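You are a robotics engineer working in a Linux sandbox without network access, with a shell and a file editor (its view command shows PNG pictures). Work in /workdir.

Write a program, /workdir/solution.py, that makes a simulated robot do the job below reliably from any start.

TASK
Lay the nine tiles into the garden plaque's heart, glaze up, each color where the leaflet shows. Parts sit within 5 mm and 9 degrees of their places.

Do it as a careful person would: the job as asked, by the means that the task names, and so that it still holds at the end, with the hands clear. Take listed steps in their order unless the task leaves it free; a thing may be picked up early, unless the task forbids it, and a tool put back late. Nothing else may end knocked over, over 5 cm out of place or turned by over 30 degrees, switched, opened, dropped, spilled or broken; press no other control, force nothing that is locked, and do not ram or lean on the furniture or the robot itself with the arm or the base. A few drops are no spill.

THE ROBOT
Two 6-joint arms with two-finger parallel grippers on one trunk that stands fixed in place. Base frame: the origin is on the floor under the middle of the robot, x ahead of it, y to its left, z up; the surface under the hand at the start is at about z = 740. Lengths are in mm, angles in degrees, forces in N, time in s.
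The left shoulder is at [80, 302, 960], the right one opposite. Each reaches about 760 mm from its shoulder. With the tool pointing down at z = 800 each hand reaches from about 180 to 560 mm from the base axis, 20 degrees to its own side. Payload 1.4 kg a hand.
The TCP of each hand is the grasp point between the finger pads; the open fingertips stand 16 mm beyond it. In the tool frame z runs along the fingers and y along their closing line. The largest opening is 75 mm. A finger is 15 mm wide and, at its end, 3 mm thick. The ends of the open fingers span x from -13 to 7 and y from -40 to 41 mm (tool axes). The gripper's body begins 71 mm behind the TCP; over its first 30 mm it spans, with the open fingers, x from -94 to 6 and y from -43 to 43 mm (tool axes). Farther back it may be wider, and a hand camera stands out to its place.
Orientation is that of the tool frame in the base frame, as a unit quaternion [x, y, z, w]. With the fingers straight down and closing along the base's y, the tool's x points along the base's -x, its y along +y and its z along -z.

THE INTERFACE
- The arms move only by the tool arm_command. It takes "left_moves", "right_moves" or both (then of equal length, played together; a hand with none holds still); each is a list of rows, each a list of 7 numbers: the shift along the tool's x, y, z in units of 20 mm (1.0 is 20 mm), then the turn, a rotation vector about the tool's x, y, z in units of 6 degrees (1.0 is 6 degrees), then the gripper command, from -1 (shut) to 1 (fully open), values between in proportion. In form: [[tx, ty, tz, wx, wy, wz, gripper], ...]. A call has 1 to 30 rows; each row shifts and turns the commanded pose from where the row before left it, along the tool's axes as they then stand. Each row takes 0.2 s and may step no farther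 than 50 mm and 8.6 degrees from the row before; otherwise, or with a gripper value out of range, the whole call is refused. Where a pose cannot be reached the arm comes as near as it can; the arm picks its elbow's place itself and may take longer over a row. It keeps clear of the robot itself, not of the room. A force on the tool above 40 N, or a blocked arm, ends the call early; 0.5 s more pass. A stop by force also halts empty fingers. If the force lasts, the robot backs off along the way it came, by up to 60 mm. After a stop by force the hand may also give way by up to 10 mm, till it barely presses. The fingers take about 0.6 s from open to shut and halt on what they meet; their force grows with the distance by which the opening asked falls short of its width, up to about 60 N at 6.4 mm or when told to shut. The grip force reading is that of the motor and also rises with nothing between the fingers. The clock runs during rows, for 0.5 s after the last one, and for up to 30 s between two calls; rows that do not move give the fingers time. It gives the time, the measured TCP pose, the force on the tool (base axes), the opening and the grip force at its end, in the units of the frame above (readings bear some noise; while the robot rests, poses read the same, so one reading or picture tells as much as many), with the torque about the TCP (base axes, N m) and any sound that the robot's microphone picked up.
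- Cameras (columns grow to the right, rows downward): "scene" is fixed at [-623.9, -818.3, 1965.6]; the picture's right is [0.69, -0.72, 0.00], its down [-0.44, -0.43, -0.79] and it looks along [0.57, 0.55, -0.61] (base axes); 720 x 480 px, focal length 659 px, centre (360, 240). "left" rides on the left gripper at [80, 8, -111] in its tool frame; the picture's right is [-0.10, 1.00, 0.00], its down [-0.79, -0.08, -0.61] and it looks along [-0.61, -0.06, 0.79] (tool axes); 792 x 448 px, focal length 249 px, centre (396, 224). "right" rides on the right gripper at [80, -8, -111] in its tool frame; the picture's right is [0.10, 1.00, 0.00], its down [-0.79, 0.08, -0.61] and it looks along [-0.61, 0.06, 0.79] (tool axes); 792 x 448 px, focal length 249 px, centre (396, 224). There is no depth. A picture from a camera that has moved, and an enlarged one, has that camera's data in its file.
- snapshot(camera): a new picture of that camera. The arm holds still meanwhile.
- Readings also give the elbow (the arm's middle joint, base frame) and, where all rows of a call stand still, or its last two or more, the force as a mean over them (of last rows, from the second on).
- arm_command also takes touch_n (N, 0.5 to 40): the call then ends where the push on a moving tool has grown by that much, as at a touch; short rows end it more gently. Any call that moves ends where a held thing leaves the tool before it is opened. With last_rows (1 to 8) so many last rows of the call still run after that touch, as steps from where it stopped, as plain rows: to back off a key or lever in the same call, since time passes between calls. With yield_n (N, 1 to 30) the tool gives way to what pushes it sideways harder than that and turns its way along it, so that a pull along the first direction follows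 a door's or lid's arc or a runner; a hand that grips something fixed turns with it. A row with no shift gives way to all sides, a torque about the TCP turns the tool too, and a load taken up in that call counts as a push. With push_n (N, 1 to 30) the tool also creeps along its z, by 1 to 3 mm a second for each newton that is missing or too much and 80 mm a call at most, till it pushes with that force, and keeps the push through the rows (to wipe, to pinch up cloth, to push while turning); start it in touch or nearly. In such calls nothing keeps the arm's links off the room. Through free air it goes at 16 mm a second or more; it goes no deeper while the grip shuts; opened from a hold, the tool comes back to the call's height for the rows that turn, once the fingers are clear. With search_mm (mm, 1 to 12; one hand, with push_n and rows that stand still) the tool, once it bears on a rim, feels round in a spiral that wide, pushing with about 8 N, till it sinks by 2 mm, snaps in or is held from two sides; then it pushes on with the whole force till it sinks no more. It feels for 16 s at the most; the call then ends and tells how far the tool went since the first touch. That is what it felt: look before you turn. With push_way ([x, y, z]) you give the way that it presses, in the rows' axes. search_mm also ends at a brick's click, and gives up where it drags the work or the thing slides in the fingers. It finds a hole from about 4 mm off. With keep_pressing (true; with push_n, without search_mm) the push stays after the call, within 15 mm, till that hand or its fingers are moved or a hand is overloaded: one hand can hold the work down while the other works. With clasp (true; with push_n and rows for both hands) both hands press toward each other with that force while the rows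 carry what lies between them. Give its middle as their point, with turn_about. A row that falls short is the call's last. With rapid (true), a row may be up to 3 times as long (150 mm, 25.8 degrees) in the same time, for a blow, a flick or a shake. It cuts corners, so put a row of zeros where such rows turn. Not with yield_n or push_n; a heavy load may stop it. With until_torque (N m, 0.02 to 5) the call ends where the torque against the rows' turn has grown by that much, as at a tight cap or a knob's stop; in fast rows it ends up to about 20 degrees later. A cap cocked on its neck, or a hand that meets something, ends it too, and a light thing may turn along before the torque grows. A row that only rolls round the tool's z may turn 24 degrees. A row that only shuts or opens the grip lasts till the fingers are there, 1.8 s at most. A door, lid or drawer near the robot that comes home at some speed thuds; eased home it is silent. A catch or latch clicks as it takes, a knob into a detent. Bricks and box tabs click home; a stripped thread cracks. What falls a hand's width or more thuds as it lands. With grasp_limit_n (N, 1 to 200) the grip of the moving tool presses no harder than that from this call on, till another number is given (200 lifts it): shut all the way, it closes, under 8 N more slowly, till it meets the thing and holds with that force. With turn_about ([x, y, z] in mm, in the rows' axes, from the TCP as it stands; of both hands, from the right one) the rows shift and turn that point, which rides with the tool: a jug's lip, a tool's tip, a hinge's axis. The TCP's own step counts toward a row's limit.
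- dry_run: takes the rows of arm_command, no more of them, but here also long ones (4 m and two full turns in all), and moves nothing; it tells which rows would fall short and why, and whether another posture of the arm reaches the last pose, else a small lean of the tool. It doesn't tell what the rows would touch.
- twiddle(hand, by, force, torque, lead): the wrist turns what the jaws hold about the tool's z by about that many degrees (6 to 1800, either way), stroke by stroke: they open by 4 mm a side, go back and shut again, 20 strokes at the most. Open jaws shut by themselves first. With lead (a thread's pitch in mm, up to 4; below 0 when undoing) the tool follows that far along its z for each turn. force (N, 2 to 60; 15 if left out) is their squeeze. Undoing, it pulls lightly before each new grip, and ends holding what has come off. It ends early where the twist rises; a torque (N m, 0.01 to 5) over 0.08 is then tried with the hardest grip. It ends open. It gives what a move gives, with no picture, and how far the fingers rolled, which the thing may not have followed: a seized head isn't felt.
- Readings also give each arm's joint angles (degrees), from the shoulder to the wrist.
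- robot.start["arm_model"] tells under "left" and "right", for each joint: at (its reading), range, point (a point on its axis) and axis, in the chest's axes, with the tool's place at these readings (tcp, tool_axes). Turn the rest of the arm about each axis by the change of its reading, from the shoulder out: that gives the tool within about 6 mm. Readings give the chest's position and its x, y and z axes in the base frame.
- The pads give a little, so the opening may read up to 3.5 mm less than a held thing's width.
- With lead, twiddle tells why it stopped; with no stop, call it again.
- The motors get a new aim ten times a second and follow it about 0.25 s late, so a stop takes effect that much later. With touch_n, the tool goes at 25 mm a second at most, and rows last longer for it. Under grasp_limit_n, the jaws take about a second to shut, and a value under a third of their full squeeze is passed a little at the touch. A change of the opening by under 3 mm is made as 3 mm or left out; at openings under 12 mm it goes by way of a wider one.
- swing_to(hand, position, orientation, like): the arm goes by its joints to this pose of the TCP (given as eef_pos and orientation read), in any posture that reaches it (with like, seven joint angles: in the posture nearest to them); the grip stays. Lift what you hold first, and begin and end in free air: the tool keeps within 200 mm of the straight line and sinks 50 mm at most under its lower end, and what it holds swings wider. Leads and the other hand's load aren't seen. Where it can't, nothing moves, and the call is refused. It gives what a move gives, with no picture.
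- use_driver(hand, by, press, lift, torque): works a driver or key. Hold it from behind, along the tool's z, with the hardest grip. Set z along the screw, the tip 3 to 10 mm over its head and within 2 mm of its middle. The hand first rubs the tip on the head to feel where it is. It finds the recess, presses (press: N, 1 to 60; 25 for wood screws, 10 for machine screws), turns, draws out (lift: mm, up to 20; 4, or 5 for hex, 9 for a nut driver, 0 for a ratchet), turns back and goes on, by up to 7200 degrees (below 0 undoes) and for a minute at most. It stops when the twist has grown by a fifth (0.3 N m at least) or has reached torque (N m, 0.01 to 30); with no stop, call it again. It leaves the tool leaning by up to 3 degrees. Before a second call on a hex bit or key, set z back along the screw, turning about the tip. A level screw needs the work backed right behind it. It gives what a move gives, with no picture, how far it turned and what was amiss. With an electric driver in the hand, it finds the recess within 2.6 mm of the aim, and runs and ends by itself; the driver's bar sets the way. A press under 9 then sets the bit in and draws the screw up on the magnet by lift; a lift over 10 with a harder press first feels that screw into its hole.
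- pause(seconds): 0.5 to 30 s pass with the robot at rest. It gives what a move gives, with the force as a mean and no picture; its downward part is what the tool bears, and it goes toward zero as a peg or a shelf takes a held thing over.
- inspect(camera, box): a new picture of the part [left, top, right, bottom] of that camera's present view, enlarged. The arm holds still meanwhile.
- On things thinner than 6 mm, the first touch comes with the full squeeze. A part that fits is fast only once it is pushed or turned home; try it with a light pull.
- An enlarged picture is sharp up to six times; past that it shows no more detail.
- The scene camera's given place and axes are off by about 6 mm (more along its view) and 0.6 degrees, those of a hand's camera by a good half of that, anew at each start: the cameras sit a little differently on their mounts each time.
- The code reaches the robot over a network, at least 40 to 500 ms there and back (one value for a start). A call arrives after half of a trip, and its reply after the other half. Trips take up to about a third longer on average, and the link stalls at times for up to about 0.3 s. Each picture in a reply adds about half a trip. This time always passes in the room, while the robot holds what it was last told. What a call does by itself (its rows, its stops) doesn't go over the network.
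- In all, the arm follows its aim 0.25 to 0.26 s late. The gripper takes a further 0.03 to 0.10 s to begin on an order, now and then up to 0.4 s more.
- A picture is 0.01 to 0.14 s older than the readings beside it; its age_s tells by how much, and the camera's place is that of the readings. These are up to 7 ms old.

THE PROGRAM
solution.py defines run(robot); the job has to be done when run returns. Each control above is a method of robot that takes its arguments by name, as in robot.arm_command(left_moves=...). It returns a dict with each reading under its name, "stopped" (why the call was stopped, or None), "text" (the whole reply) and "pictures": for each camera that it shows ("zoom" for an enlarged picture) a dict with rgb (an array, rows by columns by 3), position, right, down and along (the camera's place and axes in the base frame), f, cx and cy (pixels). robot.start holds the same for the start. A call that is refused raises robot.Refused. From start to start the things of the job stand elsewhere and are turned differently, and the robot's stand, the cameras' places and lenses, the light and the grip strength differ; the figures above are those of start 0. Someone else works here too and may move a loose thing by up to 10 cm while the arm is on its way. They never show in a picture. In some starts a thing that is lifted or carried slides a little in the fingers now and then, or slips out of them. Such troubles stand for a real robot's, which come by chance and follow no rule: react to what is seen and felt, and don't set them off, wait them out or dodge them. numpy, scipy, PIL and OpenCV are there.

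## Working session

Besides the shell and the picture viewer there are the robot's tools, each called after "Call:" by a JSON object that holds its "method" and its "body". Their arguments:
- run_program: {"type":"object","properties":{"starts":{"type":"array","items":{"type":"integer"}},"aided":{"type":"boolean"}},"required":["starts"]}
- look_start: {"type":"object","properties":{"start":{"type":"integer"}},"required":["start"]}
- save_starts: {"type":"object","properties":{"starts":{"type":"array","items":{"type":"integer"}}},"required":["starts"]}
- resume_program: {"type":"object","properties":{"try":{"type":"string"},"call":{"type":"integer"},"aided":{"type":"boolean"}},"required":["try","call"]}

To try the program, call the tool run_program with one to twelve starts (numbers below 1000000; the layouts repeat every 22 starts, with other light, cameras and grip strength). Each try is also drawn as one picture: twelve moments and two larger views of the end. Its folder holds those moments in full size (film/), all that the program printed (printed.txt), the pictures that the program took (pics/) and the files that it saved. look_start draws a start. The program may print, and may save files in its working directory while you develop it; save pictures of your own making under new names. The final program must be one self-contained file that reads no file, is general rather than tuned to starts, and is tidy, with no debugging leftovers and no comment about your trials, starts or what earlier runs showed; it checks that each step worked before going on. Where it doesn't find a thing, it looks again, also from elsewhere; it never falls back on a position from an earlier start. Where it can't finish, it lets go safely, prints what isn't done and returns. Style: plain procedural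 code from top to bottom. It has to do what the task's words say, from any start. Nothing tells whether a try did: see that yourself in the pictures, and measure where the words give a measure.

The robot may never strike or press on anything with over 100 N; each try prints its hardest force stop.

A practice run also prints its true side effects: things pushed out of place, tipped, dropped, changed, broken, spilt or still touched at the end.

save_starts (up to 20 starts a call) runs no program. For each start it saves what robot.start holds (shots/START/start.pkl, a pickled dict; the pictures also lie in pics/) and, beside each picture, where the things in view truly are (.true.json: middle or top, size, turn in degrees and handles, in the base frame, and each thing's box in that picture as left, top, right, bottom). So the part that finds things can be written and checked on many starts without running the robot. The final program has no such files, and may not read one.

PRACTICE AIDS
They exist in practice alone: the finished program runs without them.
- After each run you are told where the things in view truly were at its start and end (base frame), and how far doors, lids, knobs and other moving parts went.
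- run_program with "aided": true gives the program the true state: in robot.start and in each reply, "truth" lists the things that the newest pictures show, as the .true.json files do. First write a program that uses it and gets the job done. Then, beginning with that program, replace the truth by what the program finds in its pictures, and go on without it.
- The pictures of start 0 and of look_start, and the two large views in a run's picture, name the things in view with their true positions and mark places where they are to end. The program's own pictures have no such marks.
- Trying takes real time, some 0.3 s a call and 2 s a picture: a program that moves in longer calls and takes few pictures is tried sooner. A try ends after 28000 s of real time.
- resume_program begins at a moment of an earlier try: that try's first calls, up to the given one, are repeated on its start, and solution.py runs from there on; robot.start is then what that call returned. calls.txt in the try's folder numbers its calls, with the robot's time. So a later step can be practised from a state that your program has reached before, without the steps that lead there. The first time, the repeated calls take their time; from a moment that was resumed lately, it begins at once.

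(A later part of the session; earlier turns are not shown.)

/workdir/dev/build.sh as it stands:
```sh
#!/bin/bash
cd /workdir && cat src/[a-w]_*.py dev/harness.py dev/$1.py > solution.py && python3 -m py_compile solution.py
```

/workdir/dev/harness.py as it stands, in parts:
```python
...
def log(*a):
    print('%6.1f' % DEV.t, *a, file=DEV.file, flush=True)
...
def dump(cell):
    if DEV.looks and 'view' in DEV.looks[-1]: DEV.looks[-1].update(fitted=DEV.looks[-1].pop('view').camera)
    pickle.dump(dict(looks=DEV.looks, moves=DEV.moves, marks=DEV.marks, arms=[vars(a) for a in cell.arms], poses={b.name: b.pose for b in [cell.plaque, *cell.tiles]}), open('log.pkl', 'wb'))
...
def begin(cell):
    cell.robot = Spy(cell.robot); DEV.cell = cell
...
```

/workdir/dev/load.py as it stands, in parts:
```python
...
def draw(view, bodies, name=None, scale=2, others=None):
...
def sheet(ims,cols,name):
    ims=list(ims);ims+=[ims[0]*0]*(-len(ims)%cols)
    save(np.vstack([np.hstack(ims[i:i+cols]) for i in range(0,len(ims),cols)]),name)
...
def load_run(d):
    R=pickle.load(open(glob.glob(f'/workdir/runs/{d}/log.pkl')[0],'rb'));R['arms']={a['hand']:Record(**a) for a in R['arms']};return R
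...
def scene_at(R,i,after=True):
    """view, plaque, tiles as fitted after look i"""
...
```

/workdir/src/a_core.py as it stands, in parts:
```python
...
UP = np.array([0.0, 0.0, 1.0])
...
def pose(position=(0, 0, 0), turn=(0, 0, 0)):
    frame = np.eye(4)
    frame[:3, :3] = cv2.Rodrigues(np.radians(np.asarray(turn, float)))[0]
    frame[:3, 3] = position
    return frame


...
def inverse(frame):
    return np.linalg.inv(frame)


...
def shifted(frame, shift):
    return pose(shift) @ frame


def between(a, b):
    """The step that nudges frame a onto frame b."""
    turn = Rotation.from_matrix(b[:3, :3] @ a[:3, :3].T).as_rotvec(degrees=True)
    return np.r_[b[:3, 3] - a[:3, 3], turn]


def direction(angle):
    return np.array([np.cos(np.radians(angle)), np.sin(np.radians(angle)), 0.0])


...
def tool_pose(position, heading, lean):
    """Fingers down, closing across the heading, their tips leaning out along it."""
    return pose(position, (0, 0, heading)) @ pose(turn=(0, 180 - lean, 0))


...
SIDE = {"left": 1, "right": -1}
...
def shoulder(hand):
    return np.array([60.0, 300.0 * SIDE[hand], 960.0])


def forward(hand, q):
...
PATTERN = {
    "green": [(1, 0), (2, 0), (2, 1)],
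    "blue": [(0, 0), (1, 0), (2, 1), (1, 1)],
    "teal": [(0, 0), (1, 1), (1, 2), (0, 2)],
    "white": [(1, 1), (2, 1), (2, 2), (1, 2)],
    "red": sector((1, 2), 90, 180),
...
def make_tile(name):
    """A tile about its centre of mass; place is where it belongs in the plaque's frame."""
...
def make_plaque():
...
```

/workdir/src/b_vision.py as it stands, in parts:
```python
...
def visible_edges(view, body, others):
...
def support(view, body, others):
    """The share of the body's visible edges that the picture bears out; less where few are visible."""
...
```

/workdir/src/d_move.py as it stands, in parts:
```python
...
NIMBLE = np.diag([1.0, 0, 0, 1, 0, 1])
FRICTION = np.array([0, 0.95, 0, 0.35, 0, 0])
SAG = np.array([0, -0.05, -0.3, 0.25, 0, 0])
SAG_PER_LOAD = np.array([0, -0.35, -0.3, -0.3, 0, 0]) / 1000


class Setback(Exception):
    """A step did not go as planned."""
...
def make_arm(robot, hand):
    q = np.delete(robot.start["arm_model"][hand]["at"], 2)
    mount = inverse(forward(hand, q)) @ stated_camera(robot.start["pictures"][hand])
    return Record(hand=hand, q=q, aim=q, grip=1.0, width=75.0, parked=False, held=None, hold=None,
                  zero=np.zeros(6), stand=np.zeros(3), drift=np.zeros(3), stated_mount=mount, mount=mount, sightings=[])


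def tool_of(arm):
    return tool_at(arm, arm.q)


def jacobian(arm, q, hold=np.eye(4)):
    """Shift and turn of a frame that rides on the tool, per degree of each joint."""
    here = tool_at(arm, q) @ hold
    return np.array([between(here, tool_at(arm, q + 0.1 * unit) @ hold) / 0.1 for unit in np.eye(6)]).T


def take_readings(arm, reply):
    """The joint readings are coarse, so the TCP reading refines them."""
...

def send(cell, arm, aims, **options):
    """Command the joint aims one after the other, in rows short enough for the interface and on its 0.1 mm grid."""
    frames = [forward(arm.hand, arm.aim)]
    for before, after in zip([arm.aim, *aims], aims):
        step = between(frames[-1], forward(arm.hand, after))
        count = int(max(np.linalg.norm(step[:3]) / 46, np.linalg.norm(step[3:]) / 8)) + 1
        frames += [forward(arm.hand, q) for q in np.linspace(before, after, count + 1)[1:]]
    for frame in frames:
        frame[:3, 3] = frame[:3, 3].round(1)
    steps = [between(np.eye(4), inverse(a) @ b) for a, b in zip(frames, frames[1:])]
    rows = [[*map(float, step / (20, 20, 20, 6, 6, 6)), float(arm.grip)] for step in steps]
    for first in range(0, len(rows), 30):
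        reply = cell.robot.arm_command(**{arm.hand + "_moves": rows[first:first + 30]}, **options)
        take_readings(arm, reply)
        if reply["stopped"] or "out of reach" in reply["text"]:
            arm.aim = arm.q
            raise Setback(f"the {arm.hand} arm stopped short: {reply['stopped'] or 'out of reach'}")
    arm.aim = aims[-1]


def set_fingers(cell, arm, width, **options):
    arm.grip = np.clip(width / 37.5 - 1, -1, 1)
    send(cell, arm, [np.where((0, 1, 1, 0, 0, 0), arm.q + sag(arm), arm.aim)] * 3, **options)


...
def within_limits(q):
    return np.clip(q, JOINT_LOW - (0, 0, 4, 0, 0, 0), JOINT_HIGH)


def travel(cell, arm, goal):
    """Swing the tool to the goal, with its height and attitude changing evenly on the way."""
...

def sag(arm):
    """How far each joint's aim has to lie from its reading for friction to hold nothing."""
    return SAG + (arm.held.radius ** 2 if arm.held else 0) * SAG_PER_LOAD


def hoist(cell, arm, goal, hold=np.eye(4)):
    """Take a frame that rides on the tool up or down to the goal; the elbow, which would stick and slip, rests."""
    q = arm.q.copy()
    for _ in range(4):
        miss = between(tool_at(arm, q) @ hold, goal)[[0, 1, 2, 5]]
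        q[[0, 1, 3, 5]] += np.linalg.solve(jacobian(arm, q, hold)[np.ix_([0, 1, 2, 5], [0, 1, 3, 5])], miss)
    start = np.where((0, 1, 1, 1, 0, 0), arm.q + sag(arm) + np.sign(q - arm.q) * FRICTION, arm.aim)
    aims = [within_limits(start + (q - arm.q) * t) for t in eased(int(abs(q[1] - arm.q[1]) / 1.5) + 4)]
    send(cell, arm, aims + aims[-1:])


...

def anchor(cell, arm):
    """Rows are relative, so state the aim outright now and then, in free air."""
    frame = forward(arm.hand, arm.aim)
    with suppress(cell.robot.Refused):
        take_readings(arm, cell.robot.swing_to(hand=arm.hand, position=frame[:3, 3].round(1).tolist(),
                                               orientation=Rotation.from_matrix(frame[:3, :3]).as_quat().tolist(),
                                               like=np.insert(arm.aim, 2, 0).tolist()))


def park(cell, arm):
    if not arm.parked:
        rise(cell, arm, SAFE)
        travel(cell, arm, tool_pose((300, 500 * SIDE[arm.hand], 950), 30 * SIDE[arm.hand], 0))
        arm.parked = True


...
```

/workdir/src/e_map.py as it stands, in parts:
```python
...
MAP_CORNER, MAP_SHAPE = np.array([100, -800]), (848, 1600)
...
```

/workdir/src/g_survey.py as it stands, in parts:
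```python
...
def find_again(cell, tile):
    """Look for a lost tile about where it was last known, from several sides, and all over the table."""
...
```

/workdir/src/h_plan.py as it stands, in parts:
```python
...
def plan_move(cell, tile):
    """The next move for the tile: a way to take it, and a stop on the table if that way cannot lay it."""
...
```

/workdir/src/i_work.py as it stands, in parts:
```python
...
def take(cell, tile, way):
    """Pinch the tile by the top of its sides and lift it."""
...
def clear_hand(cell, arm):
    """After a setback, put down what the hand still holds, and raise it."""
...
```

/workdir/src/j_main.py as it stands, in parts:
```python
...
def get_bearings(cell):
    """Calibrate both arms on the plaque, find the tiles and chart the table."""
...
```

Call:
{"method": "run_program", "body": {"starts": [1]}}

```text
start 1: the program ran to its end; ended at 299 s after 67 calls; force stops 0; side effects: none; picture: runs/022_start1/film.png
truly, at the start (base frame, mm): teal mosaic tile middle [458.0, 222.0, 747.0], turned -165.0 degrees; orange mosaic tile middle [585.0, 304.0, 747.0], turned -124.0 degrees; green mosaic tile middle [552.0, 171.0, 747.0], turned -132.0 degrees; yellow mosaic tile middle [634.0, 167.0, 747.0], turned -161.0 degrees; pink mosaic tile middle [369.0, 264.0, 747.0], turned 166.0 degrees; blue mosaic tile middle [287.0, -51.0, 747.0], turned 82.0 degrees; red mosaic tile middle [603.0, -331.0, 747.0], turned -76.0 degrees; purple mosaic tile middle [388.0, -213.0, 747.0], turned -3.0 degrees; white mosaic tile middle [495.0, -229.0, 747.0], turned -11.0 degrees; garden plaque middle [515.0, 0.0, 749.0], turned -90.0 degrees
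truly, at the end (base frame, mm): teal mosaic tile middle [458.0, 222.0, 747.0], turned -165.0 degrees; orange mosaic tile middle [585.0, 304.0, 747.0], turned -124.0 degrees; green mosaic tile middle [552.0, 171.0, 747.0], turned -132.0 degrees; yellow mosaic tile middle [634.0, 167.0, 747.0], turned -161.0 degrees; pink mosaic tile middle [369.0, 264.0, 747.0], turned 166.0 degrees; blue mosaic tile middle [287.0, -51.0, 747.0], turned 82.0 degrees; red mosaic tile middle [603.0, -331.0, 747.0], turned -76.0 degrees; purple mosaic tile middle [388.0, -213.0, 747.0], turned -3.0 degrees; white mosaic tile middle [495.0, -229.0, 747.0], turned -11.0 degrees; garden plaque middle [515.0, 0.0, 749.0], turned -90.0 degrees; purple candle jar middle [515.0, -530.0, 771.0], turned -90.0 degrees; leaflet middle [805.0, -14.0, 873.0], turned -89.0 degrees; green candle jar middle [465.0, -615.0, 771.0], turned -90.0 degrees; blue candle jar middle [560.0, -615.0, 771.0], turned -90.0 degrees
```

```bash
cd /workdir && cat runs/022_start1/log.txt | cut -c1-900
```

```text
   6.2 {'stopped': None, 'text': 'every row is in reach', 'every row is in reach': ''}
  11.8 axes [[-0.7  -0.58 -0.42]
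 [-0.64  0.77  0.  ]
 [ 0.32  0.27 -0.91]]
  16.6 none tool [-0.33  0.07  0.44  0.11 -0.05 -0.05] base [ 0.32  0.36 -0.26 -0.06 -0.12  0.  ]
  54.9 x .04x150 tool [ 0.94  0.16  0.65 -0.14  0.01 -0.18] base [-0.55 -0.25 -0.98  0.04  0.04  0.22]
  86.7 y .1x120 tool [-0.15 11.9   0.67 -0.1  -0.01 -0.01] base [-7.32  9.4  -0.54  0.07  0.05  0.05]
 112.0 x .14x90 tool [ 9.28  0.58  1.19 -0.07  0.05 -0.05] base [-6.46 -4.64 -4.96  0.    0.06  0.07]
 143.9 pitch .04x120 tool [-0.08  0.03  0.65 -0.04  4.7  -0.14] base [ 0.25  0.24 -0.56 -3.04  3.59  0.14]
 156.1 pitch .14x30 tool [ 0.09  0.19  0.55 -0.09  4.13 -0.19] base [-0.01  0.24 -0.54 -2.65  3.17  0.22]
 227.3 roll .013x300 tool [ 0.42  0.32  0.31 -0.15  0.03  3.1 ] base [-0.4   0.09 -0.46  1.08  0.95 -2.76]
 298.5 roll .004x300 tool [-0.58 -0.1   0.56 -0.   -0.21 -0.04] base [ 0.65  0.41 -0.27  0.12 -0.17  0.04]
```

```bash
cd /workdir && python3 - <<'EOF'
p='src/d_move.py'; s=open(p).read()
a=s.index('def send('); b=s.index('def set_fingers')
s=s[:a]+'''def row_to(arm, frame):
    """The row from the commanded pose to the frame, rounded as the robot rounds it so that no error piles up."""
    step = between(np.eye(4), inverse(arm.command) @ frame)
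    shift, turn = step[:3].round(1), step[3:].round(2)
    arm.command = arm.command @ pose(shift, turn)
    return [*(shift / 20).tolist(), *(turn / 6).tolist(), float(arm.grip)]


def send(cell, arm, aims, **options):
    """Command the joint aims one after the other, in rows short enough for the interface."""
    rows = []
    for aim in aims:
        step = between(arm.command, forward(arm.hand, aim))
        count = int(max(np.linalg.norm(step[:3]) / 45, np.linalg.norm(step[3:]) / 7.8)) + 1
        rows += [row_to(arm, forward(arm.hand, q)) for q in np.linspace(arm.aim, aim, count + 1)[1:]]
        arm.aim = aim
    for first in range(0, len(rows), 30):
        reply = cell.robot.arm_command(**{arm.hand + "_moves": rows[first:first + 30]}, **options)
        take_readings(arm, reply)
        if reply["stopped"] or "out of reach" in reply["text"]:
            for each in cell.arms:
                each.aim, each.command = each.q, forward(each.hand, each.q)
            raise Setback(f"the {arm.hand} arm stopped short: {reply['stopped'] or 'out of reach'}")


'''+s[b:]
s=s.replace("q=q, aim=q, grip=1.0, width=75.0, parked=False, held=None, hold=None,\n                  zero=np.zeros(6), stand=np.zeros(3), drift=np.zeros(3), stated_mount=mount, mount=mount, sightings=[])",
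"q=q, aim=q, command=forward(hand, q), grip=1.0, width=75.0, parked=False, held=None,\n                  hold=None, zero=np.zeros(6), stand=np.zeros(3), drift=np.zeros(3), stated_mount=mount, mount=mount,\n                  sightings=[])")
a=s.index('def anchor('); b=s.index('def park')
s=s[:a]+'''def anchor(cell, arm):
    """Rows are relative, so state the commanded pose outright now and then, in free air."""
    quaternion = Rotation.from_matrix(arm.command[:3, :3]).as_quat()
    with suppress(cell.robot.Refused):
        take_readings(arm, cell.robot.swing_to(hand=arm.hand, position=arm.command[:3, 3].tolist(),
                                               orientation=quaternion.tolist(), like=np.insert(arm.aim, 2, 0).tolist()))


'''+s[b:]
open(p,'w').write(s)
EOF
cat > dev/x12.py <<'EOF'
import os
def trim2(cell, arm, goal, hold, across, upward, rounds, variant):
    hist = []
    for k in range(rounds):
        miss, slope = between(tool_of(arm) @ hold, goal), jacobian(arm, arm.q, hold)
        hist.append('%.1f/%.1f' % (np.hypot(*miss[:2]), miss[2]))
        if np.hypot(*miss[:2]) < across and abs(miss[2]) < upward and abs(miss[5]) < across:
            break
        step = np.clip(miss[2] / slope[2, 1], -0.7, 0.7) * (abs(miss[2]) > 0.8 * upward)
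        miss, slope = (miss - step * slope[:, 1])[[0, 1, 5]], slope[[0, 1, 5]]
        aim = arm.aim + 0.8 * NIMBLE @ slope.T @ np.linalg.solve(slope @ NIMBLE @ slope.T, miss)
        n = 3 if variant == 'A' else 2
        aim[1:n] = (arm.q + sag(arm))[1:n]
        jolt = 1.4 * np.sign(step) + 1.7 * step
        send(cell, arm, [within_limits(aim + (0, j, 0, 0, 0, shiver)) for j, shiver in ((jolt, 1), (step, -1), (step, 0.7), (step, 0))])
    log('TRIM', variant, len(hist) - 1, ' '.join(hist), 'lead', arm.aim - arm.q)
def run(robot):
    cell = Record(robot=robot, arms=[make_arm(robot, hand) for hand in SIDE], plaque=make_plaque(), survey=[],
                  tiles=[make_tile(name) for name in PATTERN], charted=np.zeros(np.array(MAP_SHAPE) // 4, bool))
    begin(cell)
    rng = np.random.default_rng(1)
    try:
        get_bearings(cell)
        for name in ('teal', 'purple', 'red'):
            tile = [t for t in cell.tiles if t.name == name][0]
            if tile.lost: find_again(cell, tile)
            way, stop = plan_move(cell, tile)
            take(cell, tile, way); arm = way.arm
            for trial in range(8):
                variant = 'AB'[trial % 2]
                lean = (5, 20, 32, 42)[trial // 2]
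                az = -SIDE[arm.hand] * rng.uniform(0, 45)
                goal = tool_pose(shoulder(arm.hand) * (1, 1, 0) + direction(az) * (390 + 4.5 * lean) + 830 * UP, az + rng.uniform(-20, 20), lean)
                travel(cell, arm, shifted(goal, 35 * UP)); log('lean', lean, name)
                trim2(cell, arm, goal, np.eye(4), 1.5, np.inf, 8, variant)
                hoist(cell, arm, goal)
                trim2(cell, arm, goal, np.eye(4), 2.5, 1.5, 8, variant)
                for d in (4, 1.5):
                    goal = shifted(goal, d * direction(rng.uniform(0, 360)))
                    trim2(cell, arm, goal, np.eye(4), 0.7, 1.5, 8, variant)
            clear_hand(cell, arm)
    except Exception:
        log(traceback.format_exc()); print('EXC')
    dump(cell)
EOF
dev/build.sh x12
```

```text
(no output)
```

Call:
{"method": "run_program", "body": {"starts": [1,19]}}

```text
start 1: the program ran to its end; ended at 710 s after 388 calls; force stops 0; side effects: none; picture: runs/023_start1/film.png
truly, at the start (base frame, mm): teal mosaic tile middle [458.0, 222.0, 747.0], turned -165.0 degrees; orange mosaic tile middle [585.0, 304.0, 747.0], turned -124.0 degrees; green mosaic tile middle [552.0, 171.0, 747.0], turned -132.0 degrees; yellow mosaic tile middle [634.0, 167.0, 747.0], turned -161.0 degrees; pink mosaic tile middle [369.0, 264.0, 747.0], turned 166.0 degrees; blue mosaic tile middle [287.0, -51.0, 747.0], turned 82.0 degrees; red mosaic tile middle [603.0, -331.0, 747.0], turned -76.0 degrees; purple mosaic tile middle [388.0, -213.0, 747.0], turned -3.0 degrees; white mosaic tile middle [495.0, -229.0, 747.0], turned -11.0 degrees; garden plaque middle [515.0, 0.0, 749.0], turned -90.0 degrees
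truly, at the end (base frame, mm): teal mosaic tile middle [464.0, 325.0, 747.0], turned -74.0 degrees; orange mosaic tile middle [585.0, 304.0, 747.0], turned -124.0 degrees; green mosaic tile middle [552.0, 171.0, 747.0], turned -132.0 degrees; yellow mosaic tile middle [634.0, 167.0, 747.0], turned -161.0 degrees; pink mosaic tile middle [369.0, 264.0, 747.0], turned 166.0 degrees; blue mosaic tile middle [287.0, -51.0, 747.0], turned 82.0 degrees; red mosaic tile middle [391.0, -259.0, 747.0], turned -88.0 degrees; purple mosaic tile middle [388.0, -173.0, 747.0], turned -104.0 degrees; white mosaic tile middle [495.0, -229.0, 747.0], turned -11.0 degrees; purple candle jar middle [515.0, -530.0, 771.0], turned -90.0 degrees; garden plaque middle [515.0, 0.0, 749.0], turned -90.0 degrees; green candle jar middle [465.0, -615.0, 771.0], turned -90.0 degrees; blue candle jar middle [560.0, -615.0, 771.0], turned -90.0 degrees

start 19: the program ran to its end; ended at 793 s after 395 calls; force stops 0; side effects: none; picture: runs/023_start19/film.png
truly, at the start (base frame, mm): teal mosaic tile middle [449.0, 183.0, 747.0], turned 113.0 degrees; orange mosaic tile middle [453.0, 278.0, 747.0], turned 92.0 degrees; green mosaic tile middle [598.0, 99.0, 747.0], turned 177.0 degrees; yellow mosaic tile middle [648.0, 206.0, 747.0], turned 176.0 degrees; pink mosaic tile middle [407.0, 392.0, 747.0], turned 148.0 degrees; blue mosaic tile middle [417.0, -292.0, 747.0], turned 173.0 degrees; red mosaic tile middle [580.0, -280.0, 747.0], turned 176.0 degrees; purple mosaic tile middle [540.0, -372.0, 747.0], turned 85.0 degrees; white mosaic tile middle [351.0, -454.0, 747.0], turned 58.0 degrees; garden plaque middle [515.0, -100.0, 749.0], turned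 -90.0 degrees
truly, at the end (base frame, mm): teal mosaic tile middle [460.0, 159.0, 747.0], turned 106.0 degrees; orange mosaic tile middle [453.0, 278.0, 747.0], turned 92.0 degrees; green mosaic tile middle [598.0, 99.0, 747.0], turned 177.0 degrees; yellow mosaic tile middle [648.0, 206.0, 747.0], turned 176.0 degrees; pink mosaic tile middle [407.0, 392.0, 747.0], turned 148.0 degrees; blue mosaic tile middle [417.0, -292.0, 747.0], turned 173.0 degrees; red mosaic tile middle [343.0, 0.0, 747.0], turned 135.0 degrees; purple mosaic tile middle [324.0, -164.0, 747.0], turned 44.0 degrees; white mosaic tile middle [351.0, -454.0, 747.0], turned 58.0 degrees; garden plaque middle [515.0, -100.0, 749.0], turned -90.0 degrees
```

```bash
cd /workdir; cat > dev/t28.py <<'EOF'
import sys,re,collections,numpy as np
S=collections.defaultdict(list)
for run in sys.argv[1:]:
    k=0
    for l in open(f'/workdir/runs/{run}/log.txt'):
        w=l.split()
        if len(w)>1 and w[1]=='lean': k=0;lean=w[2]
        if len(w)>1 and w[1]=='TRIM':
            S[(k,w[2])].append(int(w[3]));k+=1
for k in sorted(S): print(k,'%.1f'%np.mean(S[k]),''.join(map(str,S[k])))
EOF
python3 dev/t28.py 023_start1 023_start19; grep "TRIM\| lean\|EXC\|Error" runs/023_start1/log.txt | sed 's/  */ /g' | cut -c1-150 | head -42
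```

```text
(0, 'A') 1.4 171201111112111201110511
(0, 'B') 1.8 222222320122423210230221
(1, 'A') 0.6 100010010200200120000130
(1, 'B') 0.8 200100001100300000220402
(2, 'A') 3.9 763537452343371423244444
(2, 'B') 3.4 343734233332542347222352
(3, 'A') 2.8 121321215123226437332145
(3, 'B') 2.5 234222727212211127121231
 203.9 lean 5 teal
 205.3 TRIM A 1 2.1/-34.4 0.3/-36.1 lead [ 0.22 -0.49 -0.29 0.18 0.1 -0.13]
 208.8 TRIM A 1 3.5/-1.6 2.5/0.5 lead [ 0.17 -0.62 -0.62 0.45 0.1 -0.03]
 219.8 TRIM A 7 3.9/0.5 1.8/0.5 2.0/-1.4 2.2/-0.9 2.6/-2.1 1.6/0.8 1.6/0.6 1.5/-1.5 lead [ 0.09 -0.48 -0.39 0.33 0.1 -0.06]
 221.2 TRIM A 1 0.8/-1.4 0.3/-0.2 lead [-0.01 -0.52 -0.6 0.28 -0.01 0.01]
 224.0 lean 5 teal
 226.8 TRIM B 2 1.5/-24.6 1.5/-24.6 1.4/-24.4 lead [-0.25 -0.56 -0.18 0.25 -0.2 -0.07]
 231.5 TRIM B 2 3.5/-1.8 1.3/2.2 1.0/-1.0 lead [-0.15 -0.39 -0.41 0.31 0.01 -0.01]
 235.6 TRIM B 3 3.5/-1.0 2.3/-1.4 1.3/-0.2 0.5/-0.2 lead [ 0.14 -0.48 -0.34 0.12 -0.01 -0.01]
 238.4 TRIM B 2 1.9/-0.2 1.9/-0.3 0.5/-0.5 lead [ 0.19 -0.53 -0.32 0.27 0.01 -0.18]
 241.6 lean 20 teal
 251.2 TRIM A 7 8.9/-19.5 2.3/-20.7 2.4/-21.7 1.5/-22.3 1.7/-23.8 3.1/-25.4 2.6/-25.3 1.0/-25.1 lead [ 0.04 -0.5 -0.67 0.33 0.01 0.12]
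 253.2 TRIM A 0 0.4/0.5 lead [-0.02 0.24 -0.42 -0.78 -0.06 0.1 ]
 261.7 TRIM A 6 3.8/0.5 2.7/-1.3 3.8/-2.4 1.6/0.4 1.5/0.1 1.8/-0.4 0.3/-0.4 lead [ 0.19 -0.52 -0.6 -0.09 -0.09 -0.13]
 264.5 TRIM A 2 1.7/-0.4 1.3/-1.4 0.4/0.5 lead [ 0.15 -0.67 -0.49 -0.2 -0.08 -0.23]
 267.7 lean 20 teal
 270.4 TRIM B 2 4.1/-22.0 2.5/-21.5 1.3/-21.9 lead [-0.11 -0.5 -0.28 -0.17 0.16 -0. ]
 272.2 TRIM B 0 1.3/-1.2 lead [-0.09 0.59 -0.7 -0.25 0.15 -0.17]
 277.9 TRIM B 4 4.8/-1.2 2.4/1.6 1.1/0.1 0.9/0.3 0.6/-0.6 lead [-0.13 -0.52 -0.13 -0.45 0.03 0.07]
 282.1 TRIM B 3 1.9/-0.6 1.5/-0.3 1.5/0.3 0.7/0.9 lead [-0.16 -0.42 -0.51 -0. 0.13 -0.12]
 285.1 lean 32 teal
 286.5 TRIM A 1 10.8/-16.1 1.1/-19.1 lead [-0.21 -0.59 -0.6 -0.95 -0.14 -0.2 ]
 288.3 TRIM A 0 1.5/-0.2 lead [-0.21 0.49 -0.59 -1.02 -0.05 0.05]
 292.4 TRIM A 3 4.6/-0.2 2.1/-2.9 2.8/-1.0 0.5/0.1 lead [-0.28 -0.56 -0.65 -0.43 -0.06 0.01]
 293.8 TRIM A 1 1.6/0.1 0.5/0.3 lead [-0.29 -0.53 -0.59 -0.66 -0.03 -0.03]
 297.6 lean 32 teal
 300.3 TRIM B 2 8.6/-16.3 3.4/-17.3 1.3/-18.4 lead [ 0.32 -0.47 -0.5 -1.15 -0.22 -0.1 ]
 302.1 TRIM B 0 1.6/-0.2 lead [ 0.22 0.49 -0.61 -0.94 -0.24 -0.12]
 306.4 TRIM B 3 2.5/-0.2 2.1/-1.0 1.7/-1.0 0.5/-0.5 lead [ 0.16 -0.54 -0.41 -0.46 -0.11 -0.08]
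 311.9 TRIM B 4 1.3/-0.5 1.0/-0.5 1.2/-1.0 1.0/-1.1 0.5/-0.7 lead [-0.09 -0.57 -0.41 -0.68 -0.13 0.11]
 314.9 lean 42 teal
 317.8 TRIM A 2 9.3/-21.2 2.8/-24.7 0.9/-26.2 lead [ 0.13 -0.51 -0.72 -1.29 0.22 -0.24]
 319.8 TRIM A 0 2.0/-0.1 lead [ 0.08 0.5 -0.48 -1.36 0.12 -0.33]
 326.7 TRIM A 5 3.2/-0.1 2.4/-1.0 1.6/-2.2 1.0/-0.1 1.0/-0.2 0.4/0.5 lead [ 0.11 -0.55 -0.62 -0.81 0.22 -0.1 ]
 330.9 TRIM A 3 1.8/0.5 0.9/0.1 1.2/0.5 0.4/0.6 lead [-0. -0.52 -0.52 -0.97 0.12 -0.27]
 335.3 lean 42 teal
 338.0 TRIM B 2 10.4/-11.4 3.3/-16.3 1.2/-18.0 lead [-0.21 -0.5 -0.64 -1.3 0.24 -0.08]
 341.2 TRIM B 1 3.1/2.4 1.1/0.3 lead [-0.08 -0.7 -0.59 -1.28 0.24 -0.07]
 352.6 TRIM B 7 3.8/0.3 2.9/0.7 1.1/1.5 0.9/1.8 0.9/2.2 1.1/1.7 0.8/-1.1 1.5/-0.7 lead [ 0.09 -0.46 -0.37 -0.89 0.24 -0.14]
 355.3 TRIM B 2 1.1/-1.5 0.9/0.7 0.4/0.2 lead [ 0.05 -0.48 -0.35 -0.75 0.24 -0.07]
 400.9 lean 5 purple
 400.9 TRIM A 0 1.3/-36.0 lead [ 0.27 0.66 -0.84 0.63 0.4 0.48]
```

```bash
cd /workdir && python3 - <<'EOF'
p='src/d_move.py'; s=open(p).read()
s=s.replace('''SAG = np.array([0, -0.05, -0.3, 0.25, 0, 0])
SAG_PER_LOAD = np.array([0, -0.35, -0.3, -0.3, 0, 0]) / 1000
''','')
a=s.index('def sag('); b=s.index('def hoist')
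s=s[:a]+s[b:]
s=s.replace('''def set_fingers(cell, arm, width, **options):
    arm.grip = np.clip(width / 37.5 - 1, -1, 1)
    send(cell, arm, [np.where((0, 1, 1, 0, 0, 0), arm.q + sag(arm), arm.aim)] * 3, **options)
''','''def resting_aim(arm):
    """The present aim, but for the shoulder one that leaves its strong friction nothing to hold."""
    load = arm.held.radius ** 2 / 3000 if arm.held else 0
    return np.where((0, 1, 0, 0, 0, 0), arm.q - 0.05 - load, arm.aim)


def set_fingers(cell, arm, width, **options):
    arm.grip = np.clip(width / 37.5 - 1, -1, 1)
    send(cell, arm, [resting_aim(arm)] * 3, **options)
''')
s=s.replace("start = np.where((0, 1, 1, 1, 0, 0), arm.q + sag(arm) + np.sign(q - arm.q) * FRICTION, arm.aim)","start = resting_aim(arm) + np.sign(q - arm.q) * FRICTION")
s=s.replace('''        aim = arm.aim + 0.8 * NIMBLE @ slope.T @ np.linalg.solve(slope @ NIMBLE @ slope.T, miss)
        aim[1:3] = (arm.q + sag(arm))[1:3]
''','''        aim = resting_aim(arm) + 0.8 * NIMBLE @ slope.T @ np.linalg.solve(slope @ NIMBLE @ slope.T, miss)
''')
open(p,'w').write(s)
EOF
grep -n "sag" src/*.py; awk '$1>=1984 && $1<=1986' runs/021_start1/log.txt | grep "look\|plaque" | cut -c1-120;  grep -B3 "not in sight" runs/021_start10/log.txt | grep "look\|plaque 0" | cut -c1-120 | head -9; grep -B3 "not in sight" runs/021_start0/log.txt | grep "look\|plaque 0" | cut -c1-120 | head -9
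```

```text
1985.0 look 215 right f=552 call 1178
1985.0   plaque 0.92 4 [ 1.04 -0.48  0.25 -0.    0.05 -0.01]
1985.0 look 216 right f=521 call 1179
1985.0   plaque 0.99 4 [ 0.07 -0.01  0.06  0.01  0.05 -0.01]
1985.0 look 217 right f=470 call 1180
1985.0   plaque 0.99 4 [-0.   -0.   -0.02  0.    0.04  0.  ]
1985.0 look 218 right f=569 call 1181
1985.0   plaque 0.97 4 [ 0.11 -0.    0.12  0.01  0.06 -0.01]
1985.0 look 219 right f=748 call 1182
1985.0   plaque 0.58 3 [-0.02  0.04 -0.    0.    0.03  0.  ]
1985.0 look 220 right f=248 call 1183
1985.0 SETBACK the plaque is not in sight
1685.6   plaque 0.54 3 [ 1.8  -2.16 -3.37  0.05  0.21 -0.06]
1685.6 look 177 right f=248 call 1051
1728.7   plaque 0.56 3 [ 1.94 -2.04 -2.71  0.01  0.2  -0.06]
1728.7 look 183 right f=248 call 1074
1775.0   plaque 0.61 3 [ 2.13 -2.21 -2.13 -0.04  0.18 -0.05]
1775.0 look 189 right f=248 call 1099
1823.1   plaque 0.61 3 [-0.46 -1.73  0.33 -0.16 -0.54 -0.37]
1823.1 look 195 right f=248 call 1125
2775.9 look 291 right f=682 call 1704
1041.5   plaque 0.19 3 [ 0.32  0.6   2.44  0.01  0.01 -0.01]
1041.5 look 177 right f=248 call 518
```

```bash
cd /workdir/dev && python3 -c "
exec(open('load.py').read())
ims=[]
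for run,ids in (('021_start1',(219,220)),('021_start10',(176,177))):
    R=load_run(run)
    for i in ids:
        v,B=scene_at(R,i);im=draw(v,B[:1],scale=1,others=B)
        rows=visible_edges(v,B[0],B);print(i,len(rows),len(B[0].edges),support(v,B[0],B),support(v,B[0],B[:1]))
        ims.append(np.ascontiguousarray(cv2.resize(im,(792,448))[::-1,::-1]))
sheet(ims,2,'a')
"
```

```text
219 57 492 0.5792682926829268 0.4690721649484536
220 108 492 0.25925925925925924 0.21333333333333335
176 153 492 0.41830065359477125 0.41148325358851673
177 174 492 0.28735632183908044 0.270042194092827
```

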